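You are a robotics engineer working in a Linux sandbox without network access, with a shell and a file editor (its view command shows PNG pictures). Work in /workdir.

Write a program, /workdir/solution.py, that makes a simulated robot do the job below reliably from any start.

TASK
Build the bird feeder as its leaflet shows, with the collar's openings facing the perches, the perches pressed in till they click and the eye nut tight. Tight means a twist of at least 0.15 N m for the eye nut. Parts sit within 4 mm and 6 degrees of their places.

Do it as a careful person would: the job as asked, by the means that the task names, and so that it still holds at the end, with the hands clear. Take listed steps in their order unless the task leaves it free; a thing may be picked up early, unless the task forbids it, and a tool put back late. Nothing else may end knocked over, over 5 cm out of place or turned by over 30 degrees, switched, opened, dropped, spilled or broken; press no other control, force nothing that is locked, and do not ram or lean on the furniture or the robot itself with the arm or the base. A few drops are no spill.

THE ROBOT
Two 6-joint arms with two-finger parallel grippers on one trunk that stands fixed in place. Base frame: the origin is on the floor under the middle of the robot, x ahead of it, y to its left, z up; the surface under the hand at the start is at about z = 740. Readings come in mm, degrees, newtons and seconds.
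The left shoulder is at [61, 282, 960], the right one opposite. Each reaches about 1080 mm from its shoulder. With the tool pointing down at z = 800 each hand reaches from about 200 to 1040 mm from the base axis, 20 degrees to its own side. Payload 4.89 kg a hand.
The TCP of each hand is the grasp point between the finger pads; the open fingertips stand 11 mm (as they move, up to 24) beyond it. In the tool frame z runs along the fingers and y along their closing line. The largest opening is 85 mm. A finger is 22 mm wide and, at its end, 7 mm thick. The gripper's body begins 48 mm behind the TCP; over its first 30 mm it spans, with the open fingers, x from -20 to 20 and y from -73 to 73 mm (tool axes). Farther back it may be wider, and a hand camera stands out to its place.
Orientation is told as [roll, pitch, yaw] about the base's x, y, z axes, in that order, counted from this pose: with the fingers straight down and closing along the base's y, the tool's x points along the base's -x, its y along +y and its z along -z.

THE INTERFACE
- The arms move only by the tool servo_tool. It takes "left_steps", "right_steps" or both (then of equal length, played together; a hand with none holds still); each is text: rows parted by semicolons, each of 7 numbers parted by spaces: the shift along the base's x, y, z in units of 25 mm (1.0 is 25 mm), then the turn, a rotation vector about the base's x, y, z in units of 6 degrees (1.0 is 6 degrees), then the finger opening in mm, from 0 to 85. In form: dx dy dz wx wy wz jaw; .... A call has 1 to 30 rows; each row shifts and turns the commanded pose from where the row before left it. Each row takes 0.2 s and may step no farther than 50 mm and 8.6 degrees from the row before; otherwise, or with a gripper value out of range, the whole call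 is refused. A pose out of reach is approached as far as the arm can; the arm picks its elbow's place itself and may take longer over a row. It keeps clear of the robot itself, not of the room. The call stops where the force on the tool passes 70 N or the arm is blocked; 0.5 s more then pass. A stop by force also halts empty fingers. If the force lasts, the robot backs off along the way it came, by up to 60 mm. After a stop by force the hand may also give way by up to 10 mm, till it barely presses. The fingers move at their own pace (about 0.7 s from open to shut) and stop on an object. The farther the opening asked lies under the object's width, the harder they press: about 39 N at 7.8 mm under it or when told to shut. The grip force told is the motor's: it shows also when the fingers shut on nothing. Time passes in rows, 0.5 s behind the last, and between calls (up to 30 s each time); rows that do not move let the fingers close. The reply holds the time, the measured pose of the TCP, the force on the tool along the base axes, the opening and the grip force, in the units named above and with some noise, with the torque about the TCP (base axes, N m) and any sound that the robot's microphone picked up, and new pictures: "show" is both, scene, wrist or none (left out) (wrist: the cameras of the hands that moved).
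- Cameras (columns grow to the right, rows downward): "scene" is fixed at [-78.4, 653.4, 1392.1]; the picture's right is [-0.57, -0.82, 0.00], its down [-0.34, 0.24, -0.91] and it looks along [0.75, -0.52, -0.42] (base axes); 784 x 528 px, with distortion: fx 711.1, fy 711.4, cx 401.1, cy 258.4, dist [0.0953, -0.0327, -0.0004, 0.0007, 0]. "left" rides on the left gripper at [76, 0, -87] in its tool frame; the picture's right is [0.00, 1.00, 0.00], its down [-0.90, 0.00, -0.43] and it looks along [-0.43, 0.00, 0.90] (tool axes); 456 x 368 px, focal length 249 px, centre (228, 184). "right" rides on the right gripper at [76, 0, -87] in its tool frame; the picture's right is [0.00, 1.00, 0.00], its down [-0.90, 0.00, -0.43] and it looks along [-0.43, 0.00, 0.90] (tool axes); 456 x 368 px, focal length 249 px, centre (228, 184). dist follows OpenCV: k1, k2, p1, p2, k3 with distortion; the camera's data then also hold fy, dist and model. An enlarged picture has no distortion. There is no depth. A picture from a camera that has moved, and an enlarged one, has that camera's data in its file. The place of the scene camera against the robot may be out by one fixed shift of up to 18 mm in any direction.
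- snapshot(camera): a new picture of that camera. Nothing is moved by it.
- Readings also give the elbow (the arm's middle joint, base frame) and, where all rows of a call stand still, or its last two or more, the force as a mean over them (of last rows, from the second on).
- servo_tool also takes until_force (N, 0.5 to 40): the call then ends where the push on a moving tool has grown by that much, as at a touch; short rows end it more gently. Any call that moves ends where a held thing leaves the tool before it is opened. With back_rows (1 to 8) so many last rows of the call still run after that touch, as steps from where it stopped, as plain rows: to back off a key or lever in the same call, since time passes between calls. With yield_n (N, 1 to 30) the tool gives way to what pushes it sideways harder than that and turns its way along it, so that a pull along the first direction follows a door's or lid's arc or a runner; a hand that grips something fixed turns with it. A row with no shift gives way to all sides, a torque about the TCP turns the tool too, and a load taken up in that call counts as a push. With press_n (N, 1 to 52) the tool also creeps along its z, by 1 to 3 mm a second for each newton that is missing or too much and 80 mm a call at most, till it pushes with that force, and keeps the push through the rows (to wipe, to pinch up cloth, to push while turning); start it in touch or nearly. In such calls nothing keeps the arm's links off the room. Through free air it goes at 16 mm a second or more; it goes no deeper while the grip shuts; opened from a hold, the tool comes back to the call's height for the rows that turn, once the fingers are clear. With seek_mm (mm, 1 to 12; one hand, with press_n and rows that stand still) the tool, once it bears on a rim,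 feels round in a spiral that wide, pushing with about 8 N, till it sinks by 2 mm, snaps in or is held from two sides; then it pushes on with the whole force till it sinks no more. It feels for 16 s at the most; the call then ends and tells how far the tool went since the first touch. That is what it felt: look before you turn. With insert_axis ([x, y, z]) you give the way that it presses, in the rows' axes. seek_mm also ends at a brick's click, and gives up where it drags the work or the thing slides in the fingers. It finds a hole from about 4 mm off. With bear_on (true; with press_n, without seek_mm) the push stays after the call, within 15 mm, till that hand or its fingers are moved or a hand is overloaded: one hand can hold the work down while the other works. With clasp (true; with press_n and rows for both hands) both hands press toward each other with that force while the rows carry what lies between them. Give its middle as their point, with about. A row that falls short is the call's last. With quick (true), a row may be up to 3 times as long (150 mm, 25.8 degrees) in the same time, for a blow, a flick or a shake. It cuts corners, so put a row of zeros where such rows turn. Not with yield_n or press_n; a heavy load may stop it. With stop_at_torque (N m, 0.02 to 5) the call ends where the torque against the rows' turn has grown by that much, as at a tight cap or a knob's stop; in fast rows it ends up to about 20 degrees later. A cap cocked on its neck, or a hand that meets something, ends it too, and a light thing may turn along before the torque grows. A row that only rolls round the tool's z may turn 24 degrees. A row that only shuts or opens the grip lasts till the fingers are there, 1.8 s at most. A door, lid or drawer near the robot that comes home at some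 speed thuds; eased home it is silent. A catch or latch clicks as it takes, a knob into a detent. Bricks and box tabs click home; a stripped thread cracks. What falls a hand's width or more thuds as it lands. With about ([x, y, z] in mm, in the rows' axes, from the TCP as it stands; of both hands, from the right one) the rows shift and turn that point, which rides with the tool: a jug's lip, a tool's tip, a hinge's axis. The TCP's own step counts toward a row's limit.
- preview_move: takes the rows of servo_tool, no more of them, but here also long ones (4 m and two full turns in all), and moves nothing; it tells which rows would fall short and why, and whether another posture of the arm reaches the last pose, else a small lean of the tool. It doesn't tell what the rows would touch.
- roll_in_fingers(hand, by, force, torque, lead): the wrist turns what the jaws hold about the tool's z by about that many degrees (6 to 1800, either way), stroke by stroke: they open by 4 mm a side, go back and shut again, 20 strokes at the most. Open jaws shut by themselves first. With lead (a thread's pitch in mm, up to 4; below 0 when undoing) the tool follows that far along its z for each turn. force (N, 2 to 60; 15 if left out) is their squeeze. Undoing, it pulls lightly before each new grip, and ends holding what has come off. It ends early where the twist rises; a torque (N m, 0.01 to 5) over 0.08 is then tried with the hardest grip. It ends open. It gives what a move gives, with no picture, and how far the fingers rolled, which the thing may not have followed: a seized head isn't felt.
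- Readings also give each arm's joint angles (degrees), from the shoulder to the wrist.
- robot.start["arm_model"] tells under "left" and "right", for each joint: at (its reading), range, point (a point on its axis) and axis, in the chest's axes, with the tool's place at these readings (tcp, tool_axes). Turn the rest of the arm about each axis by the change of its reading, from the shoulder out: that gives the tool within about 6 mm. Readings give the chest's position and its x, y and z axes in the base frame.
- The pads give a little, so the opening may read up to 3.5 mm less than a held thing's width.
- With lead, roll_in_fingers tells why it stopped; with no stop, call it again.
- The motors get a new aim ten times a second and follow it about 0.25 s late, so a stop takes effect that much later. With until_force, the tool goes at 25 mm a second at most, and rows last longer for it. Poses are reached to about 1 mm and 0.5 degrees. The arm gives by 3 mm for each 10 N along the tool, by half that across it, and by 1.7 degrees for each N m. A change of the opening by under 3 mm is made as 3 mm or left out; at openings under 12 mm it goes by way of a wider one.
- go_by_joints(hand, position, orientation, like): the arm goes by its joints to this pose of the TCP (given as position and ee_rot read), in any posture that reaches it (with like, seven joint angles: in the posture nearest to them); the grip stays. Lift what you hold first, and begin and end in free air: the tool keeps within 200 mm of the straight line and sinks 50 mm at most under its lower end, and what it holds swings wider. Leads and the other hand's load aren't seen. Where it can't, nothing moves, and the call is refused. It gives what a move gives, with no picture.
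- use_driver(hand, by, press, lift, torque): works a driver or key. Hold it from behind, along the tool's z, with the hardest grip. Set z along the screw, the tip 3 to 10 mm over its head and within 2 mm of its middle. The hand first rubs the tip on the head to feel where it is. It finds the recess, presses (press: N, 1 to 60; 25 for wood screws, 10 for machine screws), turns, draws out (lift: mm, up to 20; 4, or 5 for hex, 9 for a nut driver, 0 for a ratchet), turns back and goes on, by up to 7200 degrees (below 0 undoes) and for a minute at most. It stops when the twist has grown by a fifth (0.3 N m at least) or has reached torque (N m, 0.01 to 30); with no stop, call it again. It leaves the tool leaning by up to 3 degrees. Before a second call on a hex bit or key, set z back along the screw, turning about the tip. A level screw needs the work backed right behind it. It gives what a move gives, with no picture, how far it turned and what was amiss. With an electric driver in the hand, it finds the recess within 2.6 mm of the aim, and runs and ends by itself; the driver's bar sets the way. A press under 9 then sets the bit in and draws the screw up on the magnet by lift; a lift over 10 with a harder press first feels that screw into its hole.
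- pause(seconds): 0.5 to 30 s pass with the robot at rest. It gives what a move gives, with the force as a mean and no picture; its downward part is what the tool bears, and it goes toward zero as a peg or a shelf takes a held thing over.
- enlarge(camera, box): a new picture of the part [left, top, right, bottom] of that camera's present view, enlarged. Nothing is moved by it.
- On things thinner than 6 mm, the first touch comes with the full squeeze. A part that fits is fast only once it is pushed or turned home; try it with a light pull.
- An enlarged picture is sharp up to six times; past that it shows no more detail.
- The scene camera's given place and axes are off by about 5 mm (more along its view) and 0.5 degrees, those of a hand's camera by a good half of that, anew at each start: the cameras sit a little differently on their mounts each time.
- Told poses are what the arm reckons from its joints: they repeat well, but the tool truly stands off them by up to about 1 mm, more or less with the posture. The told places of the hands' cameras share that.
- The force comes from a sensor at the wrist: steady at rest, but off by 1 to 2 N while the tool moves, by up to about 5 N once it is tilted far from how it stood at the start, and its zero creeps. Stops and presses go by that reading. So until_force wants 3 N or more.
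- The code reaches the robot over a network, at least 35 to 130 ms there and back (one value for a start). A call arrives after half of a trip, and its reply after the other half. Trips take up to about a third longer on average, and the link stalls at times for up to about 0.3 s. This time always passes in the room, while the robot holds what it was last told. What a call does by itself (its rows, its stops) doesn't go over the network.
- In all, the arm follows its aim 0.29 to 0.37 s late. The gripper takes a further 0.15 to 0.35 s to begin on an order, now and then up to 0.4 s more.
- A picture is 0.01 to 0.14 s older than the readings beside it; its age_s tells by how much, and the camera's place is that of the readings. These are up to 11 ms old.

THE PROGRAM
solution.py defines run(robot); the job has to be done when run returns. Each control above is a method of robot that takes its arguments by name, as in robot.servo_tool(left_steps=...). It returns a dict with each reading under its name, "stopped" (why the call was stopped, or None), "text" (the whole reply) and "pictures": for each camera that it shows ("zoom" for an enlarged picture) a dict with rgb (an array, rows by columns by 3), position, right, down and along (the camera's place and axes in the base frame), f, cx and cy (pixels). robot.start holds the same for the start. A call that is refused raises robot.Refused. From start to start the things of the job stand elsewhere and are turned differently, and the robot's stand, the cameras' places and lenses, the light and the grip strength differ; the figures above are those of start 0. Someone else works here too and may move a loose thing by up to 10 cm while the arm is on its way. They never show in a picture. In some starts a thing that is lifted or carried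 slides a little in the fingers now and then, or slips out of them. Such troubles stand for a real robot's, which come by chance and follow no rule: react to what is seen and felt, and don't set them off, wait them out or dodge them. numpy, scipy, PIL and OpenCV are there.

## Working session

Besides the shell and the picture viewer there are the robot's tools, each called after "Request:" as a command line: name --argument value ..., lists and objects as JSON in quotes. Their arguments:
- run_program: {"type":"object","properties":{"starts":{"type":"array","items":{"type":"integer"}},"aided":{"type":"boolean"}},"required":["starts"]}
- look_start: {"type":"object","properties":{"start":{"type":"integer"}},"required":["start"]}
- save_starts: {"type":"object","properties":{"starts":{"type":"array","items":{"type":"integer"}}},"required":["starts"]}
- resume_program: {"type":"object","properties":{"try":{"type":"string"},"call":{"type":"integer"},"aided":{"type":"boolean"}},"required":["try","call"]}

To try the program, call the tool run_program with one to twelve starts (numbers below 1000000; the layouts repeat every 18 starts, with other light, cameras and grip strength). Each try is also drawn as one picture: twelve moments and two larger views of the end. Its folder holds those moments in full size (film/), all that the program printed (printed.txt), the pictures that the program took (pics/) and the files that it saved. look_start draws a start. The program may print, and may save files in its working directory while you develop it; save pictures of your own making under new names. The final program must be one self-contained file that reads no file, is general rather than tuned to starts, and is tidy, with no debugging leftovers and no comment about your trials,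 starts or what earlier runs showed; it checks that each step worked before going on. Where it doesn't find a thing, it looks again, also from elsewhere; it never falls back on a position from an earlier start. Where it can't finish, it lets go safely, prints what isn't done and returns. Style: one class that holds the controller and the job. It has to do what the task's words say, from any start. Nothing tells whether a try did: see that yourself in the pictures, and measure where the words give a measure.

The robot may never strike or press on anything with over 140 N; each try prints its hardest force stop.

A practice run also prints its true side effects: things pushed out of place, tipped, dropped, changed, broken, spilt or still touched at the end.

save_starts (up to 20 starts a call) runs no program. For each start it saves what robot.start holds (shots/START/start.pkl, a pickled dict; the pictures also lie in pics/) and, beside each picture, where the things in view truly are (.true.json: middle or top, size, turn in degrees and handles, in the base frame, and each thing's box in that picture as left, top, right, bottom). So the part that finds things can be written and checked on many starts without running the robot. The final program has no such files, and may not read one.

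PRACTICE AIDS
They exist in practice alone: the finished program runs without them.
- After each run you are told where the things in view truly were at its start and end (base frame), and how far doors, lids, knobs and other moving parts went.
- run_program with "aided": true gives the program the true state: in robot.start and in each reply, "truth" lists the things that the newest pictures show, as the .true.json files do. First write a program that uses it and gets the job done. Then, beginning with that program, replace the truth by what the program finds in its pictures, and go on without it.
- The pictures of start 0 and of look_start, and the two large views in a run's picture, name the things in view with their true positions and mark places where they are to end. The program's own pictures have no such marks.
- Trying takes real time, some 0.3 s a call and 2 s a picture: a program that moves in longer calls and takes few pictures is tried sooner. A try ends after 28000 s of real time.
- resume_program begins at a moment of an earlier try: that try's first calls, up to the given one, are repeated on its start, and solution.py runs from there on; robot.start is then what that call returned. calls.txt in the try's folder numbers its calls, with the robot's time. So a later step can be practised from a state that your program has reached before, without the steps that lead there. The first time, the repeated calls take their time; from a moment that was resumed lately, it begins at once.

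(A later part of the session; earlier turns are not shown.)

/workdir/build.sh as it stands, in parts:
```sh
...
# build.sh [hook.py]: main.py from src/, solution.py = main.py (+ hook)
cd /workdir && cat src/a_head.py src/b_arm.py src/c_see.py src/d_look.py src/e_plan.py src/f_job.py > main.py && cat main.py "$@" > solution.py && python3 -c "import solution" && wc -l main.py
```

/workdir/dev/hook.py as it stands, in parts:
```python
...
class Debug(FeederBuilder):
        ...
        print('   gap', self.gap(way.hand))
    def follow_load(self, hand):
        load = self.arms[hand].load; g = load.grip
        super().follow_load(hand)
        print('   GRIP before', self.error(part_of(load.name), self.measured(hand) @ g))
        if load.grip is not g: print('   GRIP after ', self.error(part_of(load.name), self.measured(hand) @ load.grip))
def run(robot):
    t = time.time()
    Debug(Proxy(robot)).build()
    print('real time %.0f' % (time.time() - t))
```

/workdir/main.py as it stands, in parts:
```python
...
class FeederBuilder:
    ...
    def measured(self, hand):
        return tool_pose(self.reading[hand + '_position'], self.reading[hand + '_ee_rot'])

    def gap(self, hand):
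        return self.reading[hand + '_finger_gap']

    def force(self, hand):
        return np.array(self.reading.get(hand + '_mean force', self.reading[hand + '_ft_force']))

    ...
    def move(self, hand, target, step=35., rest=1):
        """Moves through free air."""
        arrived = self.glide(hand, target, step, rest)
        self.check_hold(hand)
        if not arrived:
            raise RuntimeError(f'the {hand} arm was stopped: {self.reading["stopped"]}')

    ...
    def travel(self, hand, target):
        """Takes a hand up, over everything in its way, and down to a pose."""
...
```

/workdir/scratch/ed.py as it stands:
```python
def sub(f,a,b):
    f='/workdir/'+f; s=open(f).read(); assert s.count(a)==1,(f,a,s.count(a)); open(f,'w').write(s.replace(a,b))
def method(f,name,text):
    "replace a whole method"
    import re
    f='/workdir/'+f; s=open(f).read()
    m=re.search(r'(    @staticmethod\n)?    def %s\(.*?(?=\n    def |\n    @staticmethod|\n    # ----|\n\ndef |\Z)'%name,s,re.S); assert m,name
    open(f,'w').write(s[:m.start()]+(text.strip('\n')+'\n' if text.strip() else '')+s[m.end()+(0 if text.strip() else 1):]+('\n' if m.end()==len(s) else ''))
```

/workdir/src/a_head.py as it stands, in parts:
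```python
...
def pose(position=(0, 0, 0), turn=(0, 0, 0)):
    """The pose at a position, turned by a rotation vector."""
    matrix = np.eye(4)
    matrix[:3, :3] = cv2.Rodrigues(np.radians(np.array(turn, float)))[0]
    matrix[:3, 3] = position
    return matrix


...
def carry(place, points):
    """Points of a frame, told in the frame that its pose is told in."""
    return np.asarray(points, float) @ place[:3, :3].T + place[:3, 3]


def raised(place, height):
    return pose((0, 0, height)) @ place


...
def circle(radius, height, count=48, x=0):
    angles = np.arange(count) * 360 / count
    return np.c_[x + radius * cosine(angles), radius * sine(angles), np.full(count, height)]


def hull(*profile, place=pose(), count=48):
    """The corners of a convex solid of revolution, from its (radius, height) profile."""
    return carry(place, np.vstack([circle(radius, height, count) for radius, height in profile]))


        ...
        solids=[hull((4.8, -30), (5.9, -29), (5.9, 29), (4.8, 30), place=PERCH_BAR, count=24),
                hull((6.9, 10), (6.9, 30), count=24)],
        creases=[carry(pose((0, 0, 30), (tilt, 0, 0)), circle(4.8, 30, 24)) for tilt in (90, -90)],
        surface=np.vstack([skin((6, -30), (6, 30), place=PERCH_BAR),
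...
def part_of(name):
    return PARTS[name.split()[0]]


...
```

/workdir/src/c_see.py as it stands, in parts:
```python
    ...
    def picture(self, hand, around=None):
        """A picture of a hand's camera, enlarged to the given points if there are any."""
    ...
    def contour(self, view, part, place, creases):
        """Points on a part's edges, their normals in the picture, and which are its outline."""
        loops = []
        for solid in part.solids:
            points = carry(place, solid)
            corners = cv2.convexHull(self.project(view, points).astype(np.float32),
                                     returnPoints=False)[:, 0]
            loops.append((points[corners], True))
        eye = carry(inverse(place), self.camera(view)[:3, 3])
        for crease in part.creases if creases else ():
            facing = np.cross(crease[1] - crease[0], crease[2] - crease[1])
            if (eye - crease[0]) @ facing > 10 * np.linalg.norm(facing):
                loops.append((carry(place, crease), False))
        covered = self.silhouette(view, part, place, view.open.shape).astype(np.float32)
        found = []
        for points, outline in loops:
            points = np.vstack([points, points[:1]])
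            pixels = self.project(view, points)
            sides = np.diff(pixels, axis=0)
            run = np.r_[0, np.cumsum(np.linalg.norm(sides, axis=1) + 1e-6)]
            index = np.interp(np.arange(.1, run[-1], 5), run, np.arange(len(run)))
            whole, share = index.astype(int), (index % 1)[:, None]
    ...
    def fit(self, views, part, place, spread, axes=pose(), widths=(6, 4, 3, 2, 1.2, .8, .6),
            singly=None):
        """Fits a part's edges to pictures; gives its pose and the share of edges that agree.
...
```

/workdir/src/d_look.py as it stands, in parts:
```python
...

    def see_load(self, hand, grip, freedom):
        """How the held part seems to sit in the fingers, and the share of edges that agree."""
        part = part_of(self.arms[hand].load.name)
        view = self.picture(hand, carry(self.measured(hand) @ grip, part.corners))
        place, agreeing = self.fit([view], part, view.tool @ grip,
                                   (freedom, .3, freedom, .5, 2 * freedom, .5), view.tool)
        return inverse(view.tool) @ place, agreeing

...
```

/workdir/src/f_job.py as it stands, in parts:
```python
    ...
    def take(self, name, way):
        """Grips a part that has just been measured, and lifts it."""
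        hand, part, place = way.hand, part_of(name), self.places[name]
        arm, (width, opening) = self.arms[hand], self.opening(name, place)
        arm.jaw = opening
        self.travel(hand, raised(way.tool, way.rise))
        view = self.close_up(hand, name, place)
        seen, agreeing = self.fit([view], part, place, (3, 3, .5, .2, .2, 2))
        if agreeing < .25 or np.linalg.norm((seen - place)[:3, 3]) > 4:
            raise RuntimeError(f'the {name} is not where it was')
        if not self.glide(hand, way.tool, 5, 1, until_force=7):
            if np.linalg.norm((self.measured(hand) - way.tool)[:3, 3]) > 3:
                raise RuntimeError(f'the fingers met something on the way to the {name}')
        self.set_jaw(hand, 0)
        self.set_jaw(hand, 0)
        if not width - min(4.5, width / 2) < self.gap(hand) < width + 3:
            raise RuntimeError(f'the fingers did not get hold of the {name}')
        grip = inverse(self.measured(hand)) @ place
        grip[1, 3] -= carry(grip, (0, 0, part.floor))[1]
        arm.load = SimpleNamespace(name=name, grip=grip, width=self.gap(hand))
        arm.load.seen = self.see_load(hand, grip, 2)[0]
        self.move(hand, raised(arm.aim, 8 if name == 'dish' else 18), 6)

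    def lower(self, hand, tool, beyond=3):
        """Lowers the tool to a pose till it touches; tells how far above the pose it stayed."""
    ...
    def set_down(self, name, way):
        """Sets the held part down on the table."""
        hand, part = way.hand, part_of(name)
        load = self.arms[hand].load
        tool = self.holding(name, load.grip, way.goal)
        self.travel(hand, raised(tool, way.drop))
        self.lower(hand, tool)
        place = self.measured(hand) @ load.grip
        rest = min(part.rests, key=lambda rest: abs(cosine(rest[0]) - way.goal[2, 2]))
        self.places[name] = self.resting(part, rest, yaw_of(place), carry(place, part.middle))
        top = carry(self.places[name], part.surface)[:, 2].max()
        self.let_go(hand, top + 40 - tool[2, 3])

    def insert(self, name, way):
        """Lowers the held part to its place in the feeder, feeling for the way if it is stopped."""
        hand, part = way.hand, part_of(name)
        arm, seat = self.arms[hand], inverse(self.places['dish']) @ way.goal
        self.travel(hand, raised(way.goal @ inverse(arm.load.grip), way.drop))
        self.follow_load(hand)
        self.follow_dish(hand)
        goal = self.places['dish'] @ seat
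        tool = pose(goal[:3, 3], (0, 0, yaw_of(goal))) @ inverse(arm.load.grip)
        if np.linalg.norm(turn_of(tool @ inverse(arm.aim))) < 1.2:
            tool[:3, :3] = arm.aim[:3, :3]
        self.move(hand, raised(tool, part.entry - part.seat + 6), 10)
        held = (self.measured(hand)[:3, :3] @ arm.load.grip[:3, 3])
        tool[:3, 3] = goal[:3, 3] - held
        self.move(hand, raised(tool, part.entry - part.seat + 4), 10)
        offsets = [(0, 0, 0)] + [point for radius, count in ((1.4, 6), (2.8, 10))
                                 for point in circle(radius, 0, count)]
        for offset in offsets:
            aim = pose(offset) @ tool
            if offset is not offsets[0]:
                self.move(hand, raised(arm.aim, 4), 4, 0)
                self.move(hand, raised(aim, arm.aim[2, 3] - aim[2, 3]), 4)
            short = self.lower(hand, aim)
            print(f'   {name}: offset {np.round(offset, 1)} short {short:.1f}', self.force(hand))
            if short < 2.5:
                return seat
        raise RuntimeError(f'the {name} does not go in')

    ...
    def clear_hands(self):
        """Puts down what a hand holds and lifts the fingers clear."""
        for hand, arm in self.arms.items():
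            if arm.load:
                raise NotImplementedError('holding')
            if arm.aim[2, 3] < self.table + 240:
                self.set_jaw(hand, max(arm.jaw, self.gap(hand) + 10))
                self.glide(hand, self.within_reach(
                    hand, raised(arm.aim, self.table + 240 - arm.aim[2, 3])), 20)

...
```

View /workdir/scratch/a.png

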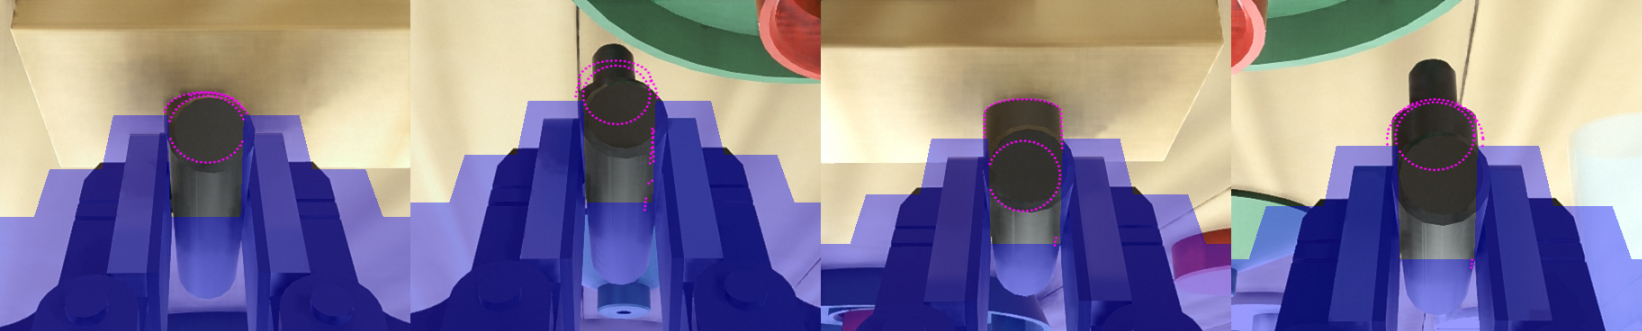

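```bash
cd /workdir/scratch; python3 - <<'E'
from ed import *
sub('src/a_head.py',"""                hull((6.9, 10), (6.9, 30), count=24)],
        creases=[carry(pose((0, 0, 30), (tilt, 0, 0)), circle(4.8, 30, 24)) for tilt in (90, -90)],""","""                hull((6.9, 10), (6.9, 30), count=24), hull((3.5, 0), (3.5, 10), count=12)],""")
sub('src/c_see.py',"""        for crease in part.creases if creases else ():
            facing = np.cross(crease[1] - crease[0], crease[2] - crease[1])
            if (eye - crease[0]) @ facing > 10 * np.linalg.norm(facing):
                loops.append((carry(place, crease), False))
""","""        loops += [(carry(place, crease), False) for crease in part.creases
                  if creases and eye[2] > crease[0, 2] + 10]
""")
method('src/d_look.py','see_load','')
method('src/d_look.py','follow_load','''
    def follow_load(self, hand):
        """Allows for the held part having slid in the fingers."""
        load = self.arms[hand].load
        part = part_of(load.name)
        view = self.picture(hand, carry(self.measured(hand) @ load.grip, part.corners))
        place, agreeing = self.fit([view], part, view.tool @ load.grip,
                                   (2, .3, 2, .5, 4, .5), view.tool)
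''')
sub('src/f_job.py',"""        arm.load = SimpleNamespace(name=name, grip=grip, width=self.gap(hand))
        arm.load.seen = self.see_load(hand, grip, 2)[0]
        self.move(hand, raised(arm.aim, 8 if name == 'dish' else 18), 6)
""","""        arm.load = SimpleNamespace(name=name, grip=grip, width=self.gap(hand), origin=place)
        self.move(hand, raised(arm.aim, 8 if name == 'dish' else 18), 6)
        self.follow_load(hand)
""")
sub('src/f_job.py',"""                raise NotImplementedError('holding')
""","""                self.set_down(arm.load.name, SimpleNamespace(hand=hand, goal=arm.load.origin, drop=25))
""")
sub('src/f_job.py',"""        self.travel(hand, raised(tool, way.drop))
        self.lower(hand, tool)
""","""        self.travel(hand, raised(tool, way.drop))
        self.follow_load(hand)
        self.lower(hand, tool)
""")
sub('src/f_job.py',"""            print(f'   {name}: offset {np.round(offset, 1)} short {short:.1f}', self.force(hand))""","""            print(f'   {name}: offset {np.round(offset, 1)} short {short:.1f}', self.force(hand))""")
E
cd ..; ./build.sh dev/hook.py
```

```text
1364 main.py
```

Request:
run_program --starts '[10,1,12,5]' --aided true

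```text
start 10: the program ran to its end; ended at 767 s after 403 calls; force stops 0; side effects: none; picture: runs/018_start10/film.png
truly, at the start (base frame, mm): feeder dish middle [825.0, -85.0, 829.0], turned 2.0 degrees; seed cone middle [818.0, 37.0, 754.0], turned 92.0 degrees; port collar middle [730.0, -223.0, 760.0], turned -97.0 degrees; seed tube middle [968.0, -251.0, 790.0], turned -159.0 degrees; tube top middle [942.0, 56.0, 747.0], turned -176.0 degrees; rain roof middle [780.0, -372.0, 758.0], turned 90.0 degrees; perch middle [745.0, 172.0, 764.0], turned 15.0 degrees; perch middle [813.0, 190.0, 764.0], turned 15.0 degrees; eye nut middle [659.0, 0.0, 749.0], turned -36.0 degrees; perch block middle [779.0, 181.0, 748.0], turned -75.0 degrees; fountain top middle [775.0, -635.0, 750.0], turned 0.0 degrees
truly, at the end (base frame, mm): feeder dish middle [826.0, -83.0, 829.0], turned 2.0 degrees; seed cone middle [825.0, -84.0, 760.0], turned 86.0 degrees; port collar middle [825.0, -83.0, 766.0], turned -179.0 degrees; seed tube middle [825.0, -84.0, 824.0], turned -161.0 degrees; tube top middle [825.0, -83.0, 873.0], turned -180.0 degrees; rain roof middle [825.0, -83.0, 889.0], turned 83.0 degrees; perch middle [884.0, -82.0, 768.0], turned 4.0 degrees; perch middle [768.0, -85.0, 768.0], turned 1.0 degrees; eye nut middle [827.0, -84.0, 929.0], turned -12.0 degrees
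 fit 0.99 moved [ 0.5 -0.3 -1. ] nut at [670.7  24.8 759.7] yaw 82.0 tilt 0.4 ERR [-0.3 -0.2 -1.3] dyaw -0.0 truetilt 0
   v071 follow_load/follow_load fit 0.98 moved [ 0.5 -0.1 -1.5] nut at [671.2  24.7 777.7] yaw 82.4 tilt 0.6 ERR [ 0.2 -0.3 -1.3] dyaw -0.6 truetilt 0
   GRIP before nut at [670.3  25.  778.8] yaw 82.3 tilt 0.2 ERR [-0.7 -0.  -0.2] dyaw -0.7 truetilt 0
   gap 4.8
   v072 follow_load/follow_load fit 0.98 moved [ 0.1 -0.  -0.6] nut at [826.4 -84.5 963.7] yaw 90.1 tilt 0.0 ERR [ 0.4 -0.5 -0.3] dyaw 0.1 truetilt 0
   GRIP before nut at [825.6 -84.6 964.2] yaw 90.1 tilt 0.1 ERR [-0.4 -0.6  0.2] dyaw 0.1 truetilt 0
   v073 follow_dish/fit_resting fit 0.98 moved [0.2 0.1 0.3] dish at [825.7 -84.1 830.6] yaw 1.0 tilt 0.0 ERR [ 0.7 -0.1  1.6] dyaw -2.0 truetilt 0
   nut: offset [0 0 0] short -1.7 [0.3 0.4 1.4]
   stroke 0 -0.3 [-0.3 -0.1  7.9] [-0.08, 0.16, 0.02] [0.2, 0.0, -106.3] 4.8 None 
   stroke 1 -2.4 [ 0.5 -1.1  7.2] [-0.07, 0.0, 0.02] [0.1, -0.1, -106.1] 4.8 None 
   stroke 2 -3.3 [-1.8  0.6  9.7] [-0.33, -0.13, 0.05] [-0.2, 0.0, -105.8] 4.8 None 
   stroke 3 -4.0 [-1.7  0.2  7.4] [-0.12, -0.08, 0.01] [0.0, 0.0, -105.8] 4.8 None 
   stroke 4 -4.3 [-0.6  0.1  6.4] [-0.09, 0.05, 0.04] [0.0, -0.2, -105.8] 4.8 None 
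   stroke 5 -4.5 [-0.7  0.4  7.5] [-0.14, 0.11, 0.03] [0.1, 0.2, -105.8] 4.8 None 
   stroke 6 -5.1 [-0.1  0.1  7.8] [-0.14, 0.13, 0.03] [-0.1, -0.1, -105.5] 4.8 None 
   stroke 7 -5.6 [-1.5 -0.2  8.6] [-0.05, 0.01, 0.02] [0.1, 0.0, -105.5] 4.8 None 
   stroke 8 -6.4 [-1.6 -0.6  8.1] [-0.01, -0.02, 0.03] [0.1, -0.1, -105.4] 4.8 None 
   stroke 9 -7.0 [-1.2 -0.4  8.1] [-0.18, 0.01, 0.04] [-0.1, 0.1, -105.2] 4.8 None 
   stroke 10 -7.1 [-1.1 -0.4  7.9] [-0.04, 0.09, 0.04] [0.1, 0.0, -105.3] 4.8 None 
   stroke 11 -7.3 [-1.3 -0.2  8.2] [-0.01, 0.0, 0.04] [0.1, 0.1, -105.1] 4.8 None 
   stroke 12 -7.8 [-0.3  0.7  1.2] [-0.05, -0.07, -0.11] [-0.1, -0.3, 3.8] 4.8 stopped in row 11 (right hand): the torque grew by the amount asked; the commanded pose is now the measured one 
   tight [-1.4 -0.4 11.9] [-0.03, 0.06, 0.17] [0.0, -0.4, 1.5] 5.3 
   tight [-1.2 -0.2 11.8] [-0.14, 0.06, 0.18] [0.0, -0.5, -1.7] 5.3 
   tight [-0.5 -0.2 12.2] [-0.05, 0.21, 0.21] [-0.1, -0.6, -4.5] 5.3 
   tight [-2.  -0.7 12.1] [0.04, 0.02, 0.26] [0.0, -0.5, -7.3] 5.3 
   tight [-2.1 -0.5 11.9] [-0.02, -0.06, 0.28] [-0.2, -0.6, -10.3] 5.3 
   tight [-1.7 -0.1 12.1] [-0.04, -0.07, 0.32] [-0.2, -0.6, -13.1] 5.3 
Fitted the nut.
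The feeder is built.
real time 1266

start 1: the program ran to its end; ended at 426 s after 243 calls; force stops 0; side effects: none; picture: runs/018_start1/film.png
truly, at the start (base frame, mm): feeder dish middle [836.0, -224.0, 829.0], turned -104.0 degrees; seed cone middle [688.0, -207.0, 754.0], turned 86.0 degrees; port collar middle [730.0, -67.0, 760.0], turned 135.0 degrees; seed tube middle [978.0, -291.0, 790.0], turned -159.0 degrees; tube top middle [752.0, 92.0, 747.0], turned -49.0 degrees; rain roof middle [796.0, -480.0, 758.0], turned 153.0 degrees; perch middle [872.0, -28.0, 764.0], turned 14.0 degrees; perch middle [940.0, -10.0, 764.0], turned 14.0 degrees; eye nut middle [664.0, 27.0, 749.0], turned -18.0 degrees; perch block middle [906.0, -19.0, 748.0], turned -76.0 degrees
truly, at the end (base frame, mm): feeder dish middle [836.0, -224.0, 829.0], turned -104.0 degrees; seed cone middle [836.0, -225.0, 760.0], turned 88.0 degrees; port collar middle [835.0, -224.0, 766.0], turned 79.0 degrees; seed tube middle [978.0, -291.0, 790.0], turned -159.0 degrees; tube top middle [752.0, 92.0, 747.0], turned -49.0 degrees; rain roof middle [796.0, -480.0, 758.0], turned 153.0 degrees; perch middle [849.0, -168.0, 768.0], turned 76.0 degrees; perch middle [822.0, -281.0, 769.0], turned 81.0 degrees; eye nut middle [664.0, 27.0, 749.0], turned -18.0 degrees
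.0 ERR [ 2.2 -0.9 -1. ] dyaw 0.2 truetilt 0
   v041 measure/fit_resting fit 0.93 moved [-1.9  0.9  0.4] perch at [940.3 -10.  765.4] yaw 14.2 tilt 0.0 ERR [0.3 0.  1.4] dyaw 0.2 truetilt 0
TAKE perch 2 left cost 5.7 [  0.  -38.  -75.8] goal [ 822.8 -279.9  752.9] call 133 t 227.1
   v042 take/take fit 0.85 moved [ 0.1 -1.3 -0.8] perch at [940.4 -11.3 764.6] yaw 14.2 tilt 0.1 ERR [ 0.4 -1.3  0.6] dyaw 0.2 truetilt 0
   v043 follow_load/follow_load fit 0.96 moved [ 0.2 -1.4 -0.2] perch at [940.  -11.1 783.2] yaw 14.3 tilt 0.4 ERR [-0.  -0.1  1.2] dyaw 0.3 truetilt 0
   GRIP before perch at [939.8  -9.8 783.4] yaw 14.2 tilt 0.0 ERR [-0.2  1.2  1.4] dyaw 0.2 truetilt 0
   gap 14.1
   v044 follow_load/follow_load fit 0.93 moved [-0.6 -0.3  0.9] perch at [ 820.  -280.6  814.4] yaw 77.5 tilt 3.1 ERR [-2.   0.4  2.4] dyaw -3.5 truetilt 1
   GRIP before perch at [ 822.3 -280.6  813.4] yaw 76.6 tilt 0.3 ERR [0.3 0.4 1.4] dyaw -4.4 truetilt 1
   v045 follow_dish/fit_resting fit 0.89 moved [-0.4  0.3  1.2] dish at [ 835.6 -223.2  831.2] yaw 76.0 tilt 0.0 ERR [0.6 0.8 2.2] dyaw 0.0 truetilt 0
   perch 2: offset [0 0 0] short -0.1 [-0.5  0.4  1.6]
   press 0.0 [-0.4  0.6  3. ] 
   press -0.1 [-0.6  0.9  4.6] 
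   press -0.1 [-1.1  1.6  7.2] 
   press -0.2 [-1.3  1.9  8.7] 
   press -0.2 [-1.6  2.3 10.2] 
   press -0.2 [-1.8  2.6 11.6] 
   press -0.3 [-2.1  2.9 12.9] 
   press -0.3 [-2.5  3.2 14.4] 
   press -0.4 [-1.3  2.3 16.6] 
   press -0.4 [-3.1  3.9 18.4] 
   press -0.4 [-1.4  2.7 19.7] 
   press -0.5 [-1.5  2.9 21. ] 
Trouble: the perch 2 cannot be pressed.
survey {'dish': (836, -226, 'U'), 'tube': (980, -292, 'U'), 'top': (753, 92, 'U'), 'roof': (793, -480, 'U'), 'nut': (668, 38, 'U')} 347
Trouble: the perch 2 is not to be seen.
survey {'dish': (836, -225, 'U'), 'tube': (979, -292, 'U'), 'top': (753, 92, 'U'), 'roof': (793, -479, 'U'), 'nut': (668, 38, 'U')} 384
Trouble: the perch 2 is not to be seen.
survey {'dish': (834, -226, 'U'), 'tube': (981, -292, 'U'), 'top': (754, 93, 'U'), 'roof': (793, -479, 'U'), 'nut': (668, 38, 'U')} 355
Trouble: the perch 2 is not to be seen.
survey {'dish': (836, -226, 'U'), 'tube': (980, -292, 'U'), 'top': (754, 92, 'U'), 'roof': (793, -479, 'U'), 'nut': (668, 37, 'U')} 344
Trouble: the perch 2 is not to be seen.
survey {'dish': (835, -226, 'U'), 'tube': (981, -292, 'U'), 'top': (755, 92, 'U'), 'roof': (793, -480, 'U'), 'nut': (667, 37, 'U')} 343
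Trouble: the perch 2 is not to be seen.
Not done: tube, top, roof, nut
real time 464

start 12: the program ran to its end; ended at 753 s after 381 calls; force stops 0; side effects: none; picture: runs/018_start12/film.png
truly, at the start (base frame, mm): feeder dish middle [855.0, -190.0, 829.0], turned -90.0 degrees; seed cone middle [685.0, -371.0, 754.0], turned -125.0 degrees; port collar middle [995.0, 17.0, 760.0], turned 65.0 degrees; seed tube middle [709.0, -195.0, 790.0], turned 164.0 degrees; tube top middle [873.0, -33.0, 747.0], turned -118.0 degrees; rain roof middle [875.0, -407.0, 758.0], turned 73.0 degrees; perch middle [798.0, 94.0, 764.0], turned -30.0 degrees; perch middle [859.0, 59.0, 764.0], turned -30.0 degrees; eye nut middle [723.0, -54.0, 749.0], turned -81.0 degrees; perch block middle [829.0, 77.0, 748.0], turned -120.0 degrees
truly, at the end (base frame, mm): feeder dish middle [858.0, -191.0, 829.0], turned -95.0 degrees; seed cone middle [857.0, -192.0, 760.0], turned -123.0 degrees; port collar middle [857.0, -191.0, 766.0], turned 85.0 degrees; seed tube middle [856.0, -191.0, 824.0], turned 157.0 degrees; rain roof middle [857.0, -191.0, 889.0], turned 63.0 degrees; perch middle [862.0, -133.0, 768.0], turned -95.0 degrees; perch middle [853.0, -249.0, 768.0], turned -95.0 degrees; eye nut middle [858.0, -191.0, 929.0], turned -68.0 degrees
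7] yaw 40.3 tilt 1.3 ERR [ 0.9 -1.7 -1.3] dyaw -0.7 truetilt 0
   GRIP before nut at [724.3 -48.2 777.7] yaw 40.9 tilt 0.1 ERR [ 1.3 -1.2 -1.3] dyaw -0.1 truetilt 0
   gap 4.8
   v078 follow_load/follow_load fit 0.98 moved [-1.5 -0.4 -0. ] nut at [ 855.7 -192.4  964.7] yaw 44.4 tilt 0.8 ERR [ 0.7 -1.4 -1.3] dyaw -0.6 truetilt 1
   GRIP before nut at [ 856.6 -191.8  964.4] yaw 45.0 tilt 0.1 ERR [ 1.6 -0.8 -1.6] dyaw 0.0 truetilt 1
   v079 follow_dish/fit_resting fit 0.99 moved [ 0.  -0.   0.6] dish at [ 856.8 -191.6  829.7] yaw -95.1 tilt 0.0 ERR [ 0.8 -1.6  0.7] dyaw -5.1 truetilt 0
   nut: offset [0 0 0] short -1.6 [ 0.2 -1.6 -0.3]
   stroke 0 -0.3 [-3.6 -3.3  7.7] [0.01, 0.04, 0.08] [-0.2, -0.3, -113.8] 4.8 None 
   stroke 1 -2.9 [-1.6 -1.   9.8] [0.07, 0.0, 0.06] [0.0, 0.0, -113.9] 4.8 None 
   stroke 2 -3.2 [-0.8 -0.6  7.6] [0.06, 0.02, 0.04] [-0.1, -0.2, -113.8] 4.8 None 
   stroke 3 -3.9 [-1.1 -1.4  7.2] [0.08, 0.07, 0.04] [0.0, 0.5, -113.5] 4.8 None 
   stroke 4 -4.5 [-0.5 -0.1  7.5] [-0.01, 0.02, 0.04] [0.0, -0.5, -113.5] 4.8 None 
   stroke 5 -5.1 [-0.3 -1.1  7.2] [0.09, 0.08, 0.07] [0.1, 0.2, -113.4] 4.8 None 
   stroke 6 -5.4 [1.  1.5 8.8] [-0.09, -0.09, 0.07] [-0.1, -0.1, -113.1] 4.8 None 
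   stroke 7 -5.8 [-0.8 -0.5  8.4] [0.04, 0.03, 0.05] [0.1, 0.0, -113.2] 4.8 None 
   stroke 8 -6.3 [1.3 1.4 6.5] [-0.07, -0.13, 0.03] [-0.1, 0.0, -113.1] 4.8 None 
   stroke 9 -7.0 [-0.4 -0.6  6.6] [0.05, 0.05, 0.05] [0.1, 0.0, -112.9] 4.8 None 
   stroke 10 -7.6 [1.4 1.6 8.7] [-0.09, -0.02, 0.04] [0.0, 0.0, -113.0] 4.8 None 
   stroke 11 -8.1 [0.1 1.  8.2] [0.02, -0.02, 0.04] [0.1, 0.1, -112.9] 4.8 None 
   stroke 12 -8.3 [-1.  -0.9  0.5] [0.14, -0.09, -0.1] [0.0, -0.3, -43.1] 4.8 stopped in row 16 (right hand): the torque grew by the amount asked; the commanded pose is now the measured one 
   tight [-1.8 -0.8 12. ] [0.07, 0.07, 0.13] [0.2, -0.4, -45.5] 5.3 
   tight [-1.5 -0.9 11.8] [0.03, 0.05, 0.17] [0.2, -0.4, -48.5] 5.3 
   tight [-1.5 -0.9 11.9] [0.03, -0.01, 0.19] [0.3, -0.5, -51.4] 5.3 
   tight [-3.  -0.9 12.3] [-0.06, -0.16, 0.21] [0.2, -0.4, -54.2] 5.3 
   tight [-1.4 -0.8 12.4] [0.06, 0.13, 0.24] [0.3, -0.4, -57.2] 5.3 
   tight [-1.3 -0.9 11.9] [0.12, 0.13, 0.29] [0.3, -0.5, -60.3] 5.3 
   tight [ 0.5  0.9 11.4] [-0.05, -0.06, 0.29] [0.3, -0.4, -63.1] 5.3 
   tight [ 1.1  0.  11.7] [0.04, 0.03, 0.27] [0.3, -0.4, -66.1] 5.3 
   tight [ 1.2 -0.4 11.7] [0.09, -0.07, 0.37] [0.2, -0.4, -69.1] 5.3 
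Fitted the nut.
The feeder is built.
real time 1289

start 5: the program ran to its end; ended at 786 s after 412 calls; force stops 0; side effects: none; picture: runs/018_start5/film.png
truly, at the start (base frame, mm): feeder dish middle [855.0, -90.0, 829.0], turned -90.0 degrees; seed cone middle [697.0, 37.0, 754.0], turned -18.0 degrees; port collar middle [884.0, 96.0, 760.0], turned 22.0 degrees; seed tube middle [989.0, -202.0, 790.0], turned -135.0 degrees; tube top middle [979.0, 88.0, 747.0], turned -77.0 degrees; rain roof middle [887.0, -343.0, 758.0], turned 43.0 degrees; perch middle [857.0, 195.0, 764.0], turned 8.0 degrees; perch middle [926.0, 204.0, 764.0], turned 8.0 degrees; eye nut middle [769.0, -251.0, 749.0], turned 15.0 degrees
truly, at the end (base frame, mm): feeder dish middle [858.0, -92.0, 829.0], turned -99.0 degrees; seed cone middle [859.0, -93.0, 760.0], turned -27.0 degrees; port collar middle [859.0, -93.0, 766.0], turned 84.0 degrees; seed tube middle [858.0, -92.0, 824.0], turned -144.0 degrees; tube top middle [858.0, -92.0, 873.0], turned -87.0 degrees; rain roof middle [858.0, -91.0, 889.0], turned 34.0 degrees; perch middle [867.0, -35.0, 768.0], turned 81.0 degrees; perch middle [850.0, -150.0, 768.0], turned 81.0 degrees; eye nut middle [859.0, -93.0, 929.0], turned -11.0 degrees
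tilt 0
   v090 follow_load/follow_load fit 0.95 moved [ 1.3 -0.1 -2.6] nut at [ 751.9 -245.8  775. ] yaw 105.3 tilt 1.0 ERR [ 1.9  0.2 -4. ] dyaw 0.3 truetilt 0
   GRIP before nut at [ 750.  -245.8  777.4] yaw 105.3 tilt 0.2 ERR [-0.   0.2 -1.6] dyaw 0.3 truetilt 0
   gap 4.8
   v091 follow_load/follow_load fit 0.98 moved [ 0.  -0.4  0.2] nut at [855.5 -94.6 964.1] yaw 105.4 tilt 0.7 ERR [ 0.5 -0.6 -1.9] dyaw 0.4 truetilt 0
   GRIP before nut at [855.2 -94.  964. ] yaw 105.3 tilt 0.2 ERR [ 0.2 -0.  -2. ] dyaw 0.3 truetilt 0
   v092 follow_dish/fit_resting fit 0.99 moved [ 0.3 -0.4  0.5] dish at [856.  -93.8 828.8] yaw -90.9 tilt 0.0 ERR [ 1.  -0.8 -0.2] dyaw -0.9 truetilt 0
   nut: offset [0 0 0] short -0.9 [-1.7  0.4 -0.1]
   stroke 0 -0.6 [-2.9  0.8  7.6] [0.1, 0.11, 0.01] [0.0, -0.1, -107.7] 4.8 None 
   stroke 1 -3.3 [0.9 0.1 7.5] [0.07, -0.06, 0.01] [0.0, 0.2, -107.7] 4.8 None 
   stroke 2 -4.3 [-3.6 -2.7  7.4] [-0.14, 0.01, 0.01] [-0.1, -0.3, -107.3] 4.8 None 
   stroke 3 -4.4 [2.4 2.4 8.4] [0.05, 0.07, 0.0] [0.3, 0.1, -107.3] 4.8 None 
   stroke 4 -5.3 [2.1 1.3 7.8] [0.01, -0.02, 0.01] [-0.1, 0.1, -107.3] 4.8 None 
   stroke 5 -5.6 [2.7 0.7 8. ] [0.17, 0.02, -0.04] [0.1, 0.0, -107.4] 4.8 None 
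   stroke 6 -6.1 [2.4 0.9 8.8] [-0.12, 0.01, 0.0] [0.1, -0.1, -107.0] 4.8 None 
   stroke 7 -6.4 [-1.1 -1.8  8.4] [0.17, 0.05, 0.01] [0.0, 0.0, -106.9] 4.8 None 
   stroke 8 -7.2 [ 0.  -0.2  8.2] [-0.19, 0.08, 0.0] [0.0, -0.2, -106.7] 4.8 None 
   stroke 9 -7.7 [ 0.7 -0.7  7.3] [-0.11, 0.04, 0.0] [0.0, 0.3, -106.6] 4.8 None 
   stroke 10 -8.2 [1.5 2.  8.2] [-0.2, 0.01, 0.0] [0.0, 0.0, -106.9] 4.8 None 
   stroke 11 -8.7 [3.6 0.5 7.5] [0.11, 0.02, 0.01] [0.0, 0.0, -106.7] 4.8 None 
   stroke 12 -8.6 [-0.5 -0.6  0.8] [0.12, -0.06, -0.14] [-0.1, -0.3, 11.3] 4.8 stopped in row 10 (right hand): the torque grew by the amount asked; the commanded pose is now the measured one 
   tight [-0.5 -0.8 11.9] [0.07, 0.16, 0.1] [-0.1, -0.4, 8.9] 5.1 
   tight [-0.7 -1.1 12.1] [0.1, 0.18, 0.12] [-0.1, -0.5, 6.0] 5.1 
   tight [-2.9 -1.7 11.8] [0.13, 0.0, 0.13] [-0.2, -0.5, 3.3] 5.1 
   tight [-1.1 -1.3 12.8] [0.16, 0.15, 0.19] [-0.1, -0.6, 0.1] 5.1 
   tight [-2.7 -1.4 11.4] [0.19, -0.13, 0.24] [-0.2, -0.6, -2.9] 5.1 
   tight [ 0.4  0.7 11.7] [0.22, -0.03, 0.26] [-0.1, -0.6, -5.8] 5.1 
   tight [ 0.2  0.8 11.9] [0.12, -0.12, 0.28] [-0.1, -0.6, -8.6] 5.1 
   tight [ 1.1 -0.6 12. ] [0.24, -0.04, 0.33] [-0.1, -0.6, -11.7] 5.1 
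Fitted the nut.
The feeder is built.
real time 1301
```

```bash
cd /workdir; for s in 10 1 12 5; do echo == $s; grep -E "GRIP|Trouble|offset|HEARD|calib |TAKE" runs/018_start$s/printed.txt | sed -E 's/ at \[[^]]*\]//; s/GRIP before/G/; s/goal \[[^]]*\]//' | cut -c1-120; done
```

```text
== 10
calib left [-2.1  1.3  3.7] [0.1, 0.01, 0.0] table 741.7
calib right [ 1.3 -0.8 -2.9] [0.02, 0.09, -0.23] table 741.0
TAKE cone left cost 3.2 [  0. -43. -30.]  call 42 t 73.6
   G cone yaw -0.0 tilt 0.1 ERR [ 0.6 -0.6  0.4] dyaw -1.0 truetilt 1
   G cone yaw -0.0 tilt 0.1 ERR [ 0.9 -0.6 -0.2] dyaw -1.0 truetilt 1
   cone: offset [0 0 0] short -0.9 [ 2.3 -0.6  1.6]
TAKE collar right cost 3.0 [  0. -43.  60.]  call 68 t 122.3
   G collar yaw 84.1 tilt 0.2 ERR [-0.2 -0.4  0.5] dyaw 0.1 truetilt 0
   G collar yaw 2.4 tilt 0.2 ERR [0.3 0.2 0.9] dyaw 0.4 truetilt 0
   collar: offset [0 0 0] short -0.8 [-0.2  1.2  1.3]
TAKE perch 1 left cost 3.3 [  0.  -30.  -74.4]  call 96 t 172.3
   G perch yaw 15.6 tilt 0.0 ERR [ 0.1 -0.7  0.6] dyaw 0.6 truetilt 0
   G perch yaw 2.2 tilt 0.1 ERR [-0.8 -1.5  0.2] dyaw 0.2 truetilt 0
   perch 1: offset [0 0 0] short -1.0 [ 2.1 -0.7  1.5]
   HEARD snap call 142
TAKE perch 2 left cost 3.6 [  0.  -38.  -74.4]  call 150 t 255.4
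   G perch yaw 15.6 tilt 0.0 ERR [ 0.1 -0.7 -0.4] dyaw 0.6 truetilt 3
   G perch yaw 2.2 tilt 0.2 ERR [-0.2 -1.  -0.9] dyaw 0.2 truetilt 3
   perch 2: offset [0 0 0] short 6.8 [ 2.7 -1.3  1.8]
   perch 2: offset [1.4 0.  0. ] short 6.7 [ 2.6 -1.3  1.7]
   perch 2: offset [0.7 1.2 0. ] short 6.8 [ 2.6 -1.2  2.5]
   perch 2: offset [-0.7  1.2  0. ] short 6.8 [ 2.5 -1.1  2.3]
   perch 2: offset [-1.4  0.   0. ] short 6.8 [ 2.7 -0.8  2.1]
   perch 2: offset [-0.7 -1.2  0. ] short 6.6 [ 2.4 -0.8  1.8]
   perch 2: offset [ 0.7 -1.2  0. ] short 6.7 [ 2.8 -1.2  2.4]
   perch 2: offset [2.8 0.  0. ] short 6.6 [ 3.2 -1.2  2.1]
   perch 2: offset [2.3 1.6 0. ] short 6.7 [ 2.7 -0.7  2. ]
   perch 2: offset [0.9 2.7 0. ] short 6.7 [ 2.7 -0.8  1.8]
   perch 2: offset [-0.9  2.7  0. ] short 6.7 [ 3.2 -0.8  1.6]
   perch 2: offset [-2.3  1.6  0. ] short 6.6 [ 2.9 -0.6  2.4]
   perch 2: offset [-2.8  0.   0. ] short 6.8 [ 2.9 -0.6  2.1]
   perch 2: offset [-2.3 -1.6  0. ] short 6.5 [ 3.  -1.3  1.8]
   perch 2: offset [-0.9 -2.7  0. ] short 6.6 [ 3.1 -0.9  2.4]
   perch 2: offset [ 0.9 -2.7  0. ] short -2.1 [ 2.7 -1.1  4. ]
   HEARD snap call 217
TAKE tube right cost 1.9 [  0. -38.  15.]  call 225 t 366.1
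   G tube yaw -0.0 tilt 0.0 ERR [-0.5 -0.5  0.4] dyaw -21.0 truetilt 0
   G tube yaw -0.0 tilt 0.0 ERR [-0.4 -0.7  0.6] dyaw -21.0 truetilt 0
   tube: offset [0 0 0] short -0.9 [1.4 2.1 3.2]
TAKE top left cost 1.9 [  0. -25. -30.]  call 248 t 409.2
   G top yaw -0.0 tilt 0.1 ERR [ 0.2 -1.2 -0.5] dyaw -4.0 truetilt 0
   G top yaw -0.0 tilt 0.1 ERR [ 0.5 -0.3  0.4] dyaw -4.0 truetilt 0
   top: offset [0 0 0] short -1.7 [ 2.3 -0.2  0.4]
TAKE roof right cost 1.2 [  0. -20.   0.]  call 271 t 446.0
   G roof yaw -0.0 tilt 0.1 ERR [ 0.3  0.  -0.3] dyaw -0.0 truetilt 0
   G roof yaw 0.0 tilt 0.3 ERR [ 1.1  0.2 -0.1] dyaw 5.0 truetilt 1
   roof: offset [0 0 0] short -1.1 [0.  0.6 1.8]
TAKE nut right cost 4.5 [  0.  -36.   50.9]  call 295 t 480.4
   G nut yaw -123.8 tilt 106.5 ERR [0.4 0.3 0.5] dyaw 1.2 truetilt 108
   G nut yaw -88.7 tilt 22.8 ERR [-0.1 -0.9  0. ] dyaw -6.7 truetilt 25
TAKE nut right cost 1.4 [ 0.   0.  -7.7]  call 317 t 513.1
   G nut yaw 82.3 tilt 0.2 ERR [-0.7 -0.  -0.2] dyaw -0.7 truetilt 0
   G nut yaw 90.1 tilt 0.1 ERR [-0.4 -0.6  0.2] dyaw 0.1 truetilt 0
   nut: offset [0 0 0] short -1.7 [0.3 0.4 1.4]
== 1
calib left [ 0.7  4.8 -4. ] [0.0, -0.09, 0.32] table 742.1
calib right [ 0.1  0.9 -1.1] [0.16, -0.12, -0.17] table 739.9
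TAKE cone right cost 3.2 [  0. -43.   0.]  call 40 t 68.6
   G cone yaw -0.0 tilt 0.2 ERR [-1.1 -0.4 -1.1] dyaw 3.0 truetilt 0
   G cone yaw -0.0 tilt 0.2 ERR [-0.5 -0.5 -1.7] dyaw 3.0 truetilt 0
   cone: offset [0 0 0] short -1.8 [-1.5 -0.8  2.9]
TAKE collar right cost 2.5 [ -0. -43.  45.]  call 65 t 114.8
   G collar yaw -45.5 tilt 0.2 ERR [ 0.3 -0.6 -0.6] dyaw -0.5 truetilt 0
   G collar yaw -105.2 tilt 0.2 ERR [-0.3 -0.4 -0.9] dyaw -0.2 truetilt 0
   collar: offset [0 0 0] short 0.6 [-1.3 -1.4  1.1]
TAKE perch 1 left cost 3.5 [ -0.  -38.  -75.8]  call 98 t 173.3
   G perch yaw 14.2 tilt 0.0 ERR [ 0.3  0.6 -0.2] dyaw 0.2 truetilt 0
   G perch yaw 75.4 tilt 0.3 ERR [ 0.6 -0.  -0. ] dyaw -0.6 truetilt 0
   perch 1: offset [0 0 0] short -1.7 [-0.6  0.8  3.2]
   HEARD snap call 123
TAKE perch 2 left cost 5.7 [  0.  -38.  -75.8]  call 133 t 227.1
   G perch yaw 14.2 tilt 0.0 ERR [-0.2  1.2  1.4] dyaw 0.2 truetilt 0
   G perch yaw 76.6 tilt 0.3 ERR [0.3 0.4 1.4] dyaw -4.4 truetilt 1
   perch 2: offset [0 0 0] short -0.1 [-0.5  0.4  1.6]
Trouble: the perch 2 cannot be pressed.
Trouble: the perch 2 is not to be seen.
Trouble: the perch 2 is not to be seen.
Trouble: the perch 2 is not to be seen.
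Trouble: the perch 2 is not to be seen.
Trouble: the perch 2 is not to be seen.
== 12
calib left [-0.5  1.3 -2.2] [0.22, 0.22, -0.18] table 739.8
calib right [ 2.  -0.4 -3.4] [0.19, 0.24, -0.14] table 740.4
TAKE cone right cost 3.4 [  0. -43. -30.]  call 46 t 74.2
Trouble: the cone is not where it was.
TAKE cone right cost 3.4 [  0. -43. -30.]  call 53 t 84.5
   G cone yaw -0.1 tilt 0.1 ERR [ 1.  -0.3 -0.9] dyaw 27.9 truetilt 0
   G cone yaw -0.1 tilt 0.1 ERR [ 1.1 -0.2 -0.4] dyaw 27.9 truetilt 0
   cone: offset [0 0 0] short -0.6 [-1.3 -0.4  3.9]
TAKE collar left cost 3.8 [  0. -38. -45.]  call 79 t 133.9
   G collar yaw 65.5 tilt 0.1 ERR [-0.1 -0.9 -1.1] dyaw 1.5 truetilt 0
   G collar yaw 89.3 tilt 0.2 ERR [-0.  -0.6 -0.9] dyaw 1.3 truetilt 0
   collar: offset [0 0 0] short 2.0 [1.6 2.4 2.3]
TAKE perch 1 right cost 2.9 [  0.  -30.   60.3]  call 106 t 185.9
   G perch yaw 150.3 tilt 0.1 ERR [ 0.5 -1.1 -1.4] dyaw 0.3 truetilt 5
   G perch yaw 89.9 tilt 0.3 ERR [-0.  -0.6 -1.6] dyaw -0.1 truetilt 4
   perch 1: offset [0 0 0] short -1.4 [0. 0. 3.]
   HEARD snap call 151
TAKE perch 2 right cost 3.1 [  0.  -30.   60.3]  call 160 t 269.0
   G perch yaw 150.3 tilt 0.1 ERR [-0.  -1.4 -0.9] dyaw 0.3 truetilt 4
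   G perch yaw 90.2 tilt 0.4 ERR [-0.5 -0.7 -0.9] dyaw 0.2 truetilt 3
   perch 2: offset [0 0 0] short -1.0 [-0.8  0.2  5.1]
   HEARD snap call 181
TAKE tube right cost 1.8 [  0. -38.   0.]  call 189 t 314.4
   G tube yaw 0.0 tilt 0.0 ERR [ 0.6  0.2 -0.1] dyaw 16.0 truetilt 0
   G tube yaw 0.0 tilt 0.0 ERR [ 1.1 -0.1 -0.9] dyaw 16.0 truetilt 0
   tube: offset [0 0 0] short -0.4 [-0.4 -0.4  2.9]
TAKE top right cost 1.9 [  0. -25.   0.]  call 211 t 353.9
   G top yaw -0.0 tilt 0.0 ERR [ 0.6 -0.  -1.3] dyaw 28.0 truetilt 0
   G top yaw -0.0 tilt 0.0 ERR [ 0.9  0.3 -0.7] dyaw 28.0 truetilt 0
   top: offset [0 0 0] short -0.2 [-0.5 -0.2  2.9]
TAKE roof right cost 1.2 [  0. -20.   0.]  call 234 t 387.8
   G roof yaw 0.0 tilt 0.0 ERR [ 0.6 -0.4 -0.6] dyaw 23.0 truetilt 0
   G roof yaw 0.0 tilt 0.0 ERR [-0.1 -0.6 -0.8] dyaw 23.0 truetilt 0
   roof: offset [0 0 0] short -1.6 [-0.3 -0.2  4.2]
TAKE nut left cost 4.4 [  0.  -36.    5.3]  call 268 t 442.8
   G nut yaw -172.9 tilt 107.8 ERR [ 1.5  0.2 -0.9] dyaw -1.9 truetilt 108
   G nut yaw -118.6 tilt 23.8 ERR [-1.  -0.7 -1.6] dyaw 5.4 truetilt 24
TAKE nut right cost 1.7 [  0.    0.  -49.1]  call 292 t 486.5
   G nut yaw 40.9 tilt 0.1 ERR [ 1.3 -1.2 -1.3] dyaw -0.1 truetilt 0
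   G nut yaw 45.0 tilt 0.1 ERR [ 1.6 -0.8 -1.6] dyaw 0.0 truetilt 1
   nut: offset [0 0 0] short -1.6 [ 0.2 -1.6 -0.3]
== 5
calib left [-1.4 -0.4  5.8] [-0.12, 0.16, -0.01] table 738.8
calib right [ 0.9 -3.4  0.1] [-0.01, 0.21, 0.15] table 739.9
TAKE cone right cost 3.0 [  0. -43.  15.]  call 41 t 67.5
   G cone yaw -0.0 tilt 0.2 ERR [-0.3  0.1 -1.7] dyaw 20.0 truetilt 1
   G cone yaw 0.0 tilt 0.2 ERR [ 0.1 -0.5 -2.3] dyaw 18.0 truetilt 2
   cone: offset [0 0 0] short -0.6 [ 1.6 -1.   0.9]
TAKE collar right cost 3.3 [  0. -43.  15.]  call 75 t 130.2
   G collar yaw 21.8 tilt 0.1 ERR [ 0.8 -0.8 -1.2] dyaw -0.2 truetilt 0
   G collar yaw 90.1 tilt 0.2 ERR [-0.1  0.7 -0.7] dyaw -4.9 truetilt 1
   collar: offset [0 0 0] short 3.5 [ 0.4 -2.2 -2.4]
   collar: offset [1.4 0.  0. ] short 3.3 [-1.  -1.2 -2.5]
   collar: offset [0.7 1.2 0. ] short 1.5 [-0.2 -2.6 -3.2]
TAKE perch 1 left cost 3.5 [  0.  -30.  -82.2]  call 107 t 186.8
   G perch yaw 7.7 tilt 0.0 ERR [ 0.1 -1.6 -1.4] dyaw -0.3 truetilt 2
   G perch yaw 90.0 tilt 0.5 ERR [ 1.6 -0.1 -2. ] dyaw 0.0 truetilt 2
   perch 1: offset [0 0 0] short 6.4 [ 1.7 -0.9 -1.8]
   perch 1: offset [1.4 0.  0. ] short -0.4 [ 1.4 -1.3 -0.2]
   HEARD snap call 136
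TAKE perch 2 left cost 3.9 [  0.  -38.  -82.2]  call 146 t 244.4
   G perch yaw 7.8 tilt 0.0 ERR [-0.1 -1.  -2.5] dyaw -0.2 truetilt 0
   G perch yaw 90.1 tilt 0.2 ERR [ 1.6 -0.2 -2.9] dyaw 0.1 truetilt 0
   perch 2: offset [0 0 0] short -0.7 [ 1.7 -0.6  1.4]
   HEARD snap call 169
TAKE tube right cost 2.0 [  0. -38.  15.]  call 178 t 301.2
   G tube yaw 0.0 tilt 0.0 ERR [-0.4 -0.2 -0.7] dyaw -45.0 truetilt 0
   G tube yaw 0.0 tilt 0.0 ERR [ 0.7 -0.5 -0.4] dyaw -45.0 truetilt 0
   tube: offset [0 0 0] short 0.2 [ 0.8 -2.3 -0.1]
TAKE top left cost 2.2 [  0. -25. -30.]  call 202 t 346.0
   G top yaw 0.0 tilt 0.1 ERR [ 0.5 -0.3 -2.3] dyaw -13.0 truetilt 0
   G top yaw 0.0 tilt 0.1 ERR [ 0.6  0.1 -2.5] dyaw -13.0 truetilt 0
   top: offset [0 0 0] short 5.0 [ 1.2 -0.9 -2.4]
   top: offset [1.4 0.  0. ] short -1.2 [ 1.  -0.7 -1. ]
TAKE roof right cost 1.3 [  0. -20.   0.]  call 228 t 387.4
   G roof yaw -0.0 tilt 0.0 ERR [ 0.6 -0.3 -2. ] dyaw -43.0 truetilt 0
   G roof yaw -0.0 tilt 0.0 ERR [ 0.8 -0.2 -2.1] dyaw -43.0 truetilt 0
   roof: offset [0 0 0] short -1.8 [ 1.  -0.5  2.3]
TAKE nut right cost 4.9 [  0.   44.  -78.3]  call 252 t 422.2
   G nut yaw -73.6 tilt 108.4 ERR [-1.2 -0.1 -1.3] dyaw -1.6 truetilt 108
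   G nut yaw -28.8 tilt 20.4 ERR [ 0.6 -1.3 -0.3] dyaw 0.2 truetilt 20
TAKE nut right cost 2.1 [ 0.   0.  61.9]  call 273 t 456.0
   G nut yaw 151.9 tilt 0.1 ERR [-0.6 -0.6 -1.4] dyaw -0.1 truetilt 0
   HEARD thud call 282
Trouble: the nut slipped out of the fingers.
TAKE nut right cost 2.5 [ 0.   0.  42.5]  call 289 t 477.7
   G nut yaw 132.5 tilt 0.2 ERR [-0.4 -0.7 16.9] dyaw -0.5 truetilt 0
Trouble: the nut slipped out of the fingers.
TAKE nut right cost 4.8 [  0.  -36.   46.2]  call 305 t 497.7
   G nut yaw -128.0 tilt 107.9 ERR [ 1.1 -0.2 -0.6] dyaw 2.0 truetilt 109
   G nut yaw 122.0 tilt 24.0 ERR [-1.1 -1.2 -1.3] dyaw -6.0 truetilt 25
TAKE nut right cost 1.8 [ 0.   0.  15.3]  call 324 t 527.0
   G nut yaw 105.3 tilt 0.2 ERR [-0.   0.2 -1.6] dyaw 0.3 truetilt 0
   G nut yaw 105.3 tilt 0.2 ERR [ 0.2 -0.  -2. ] dyaw 0.3 truetilt 0
   nut: offset [0 0 0] short -0.9 [-1.7  0.4 -0.1]
```

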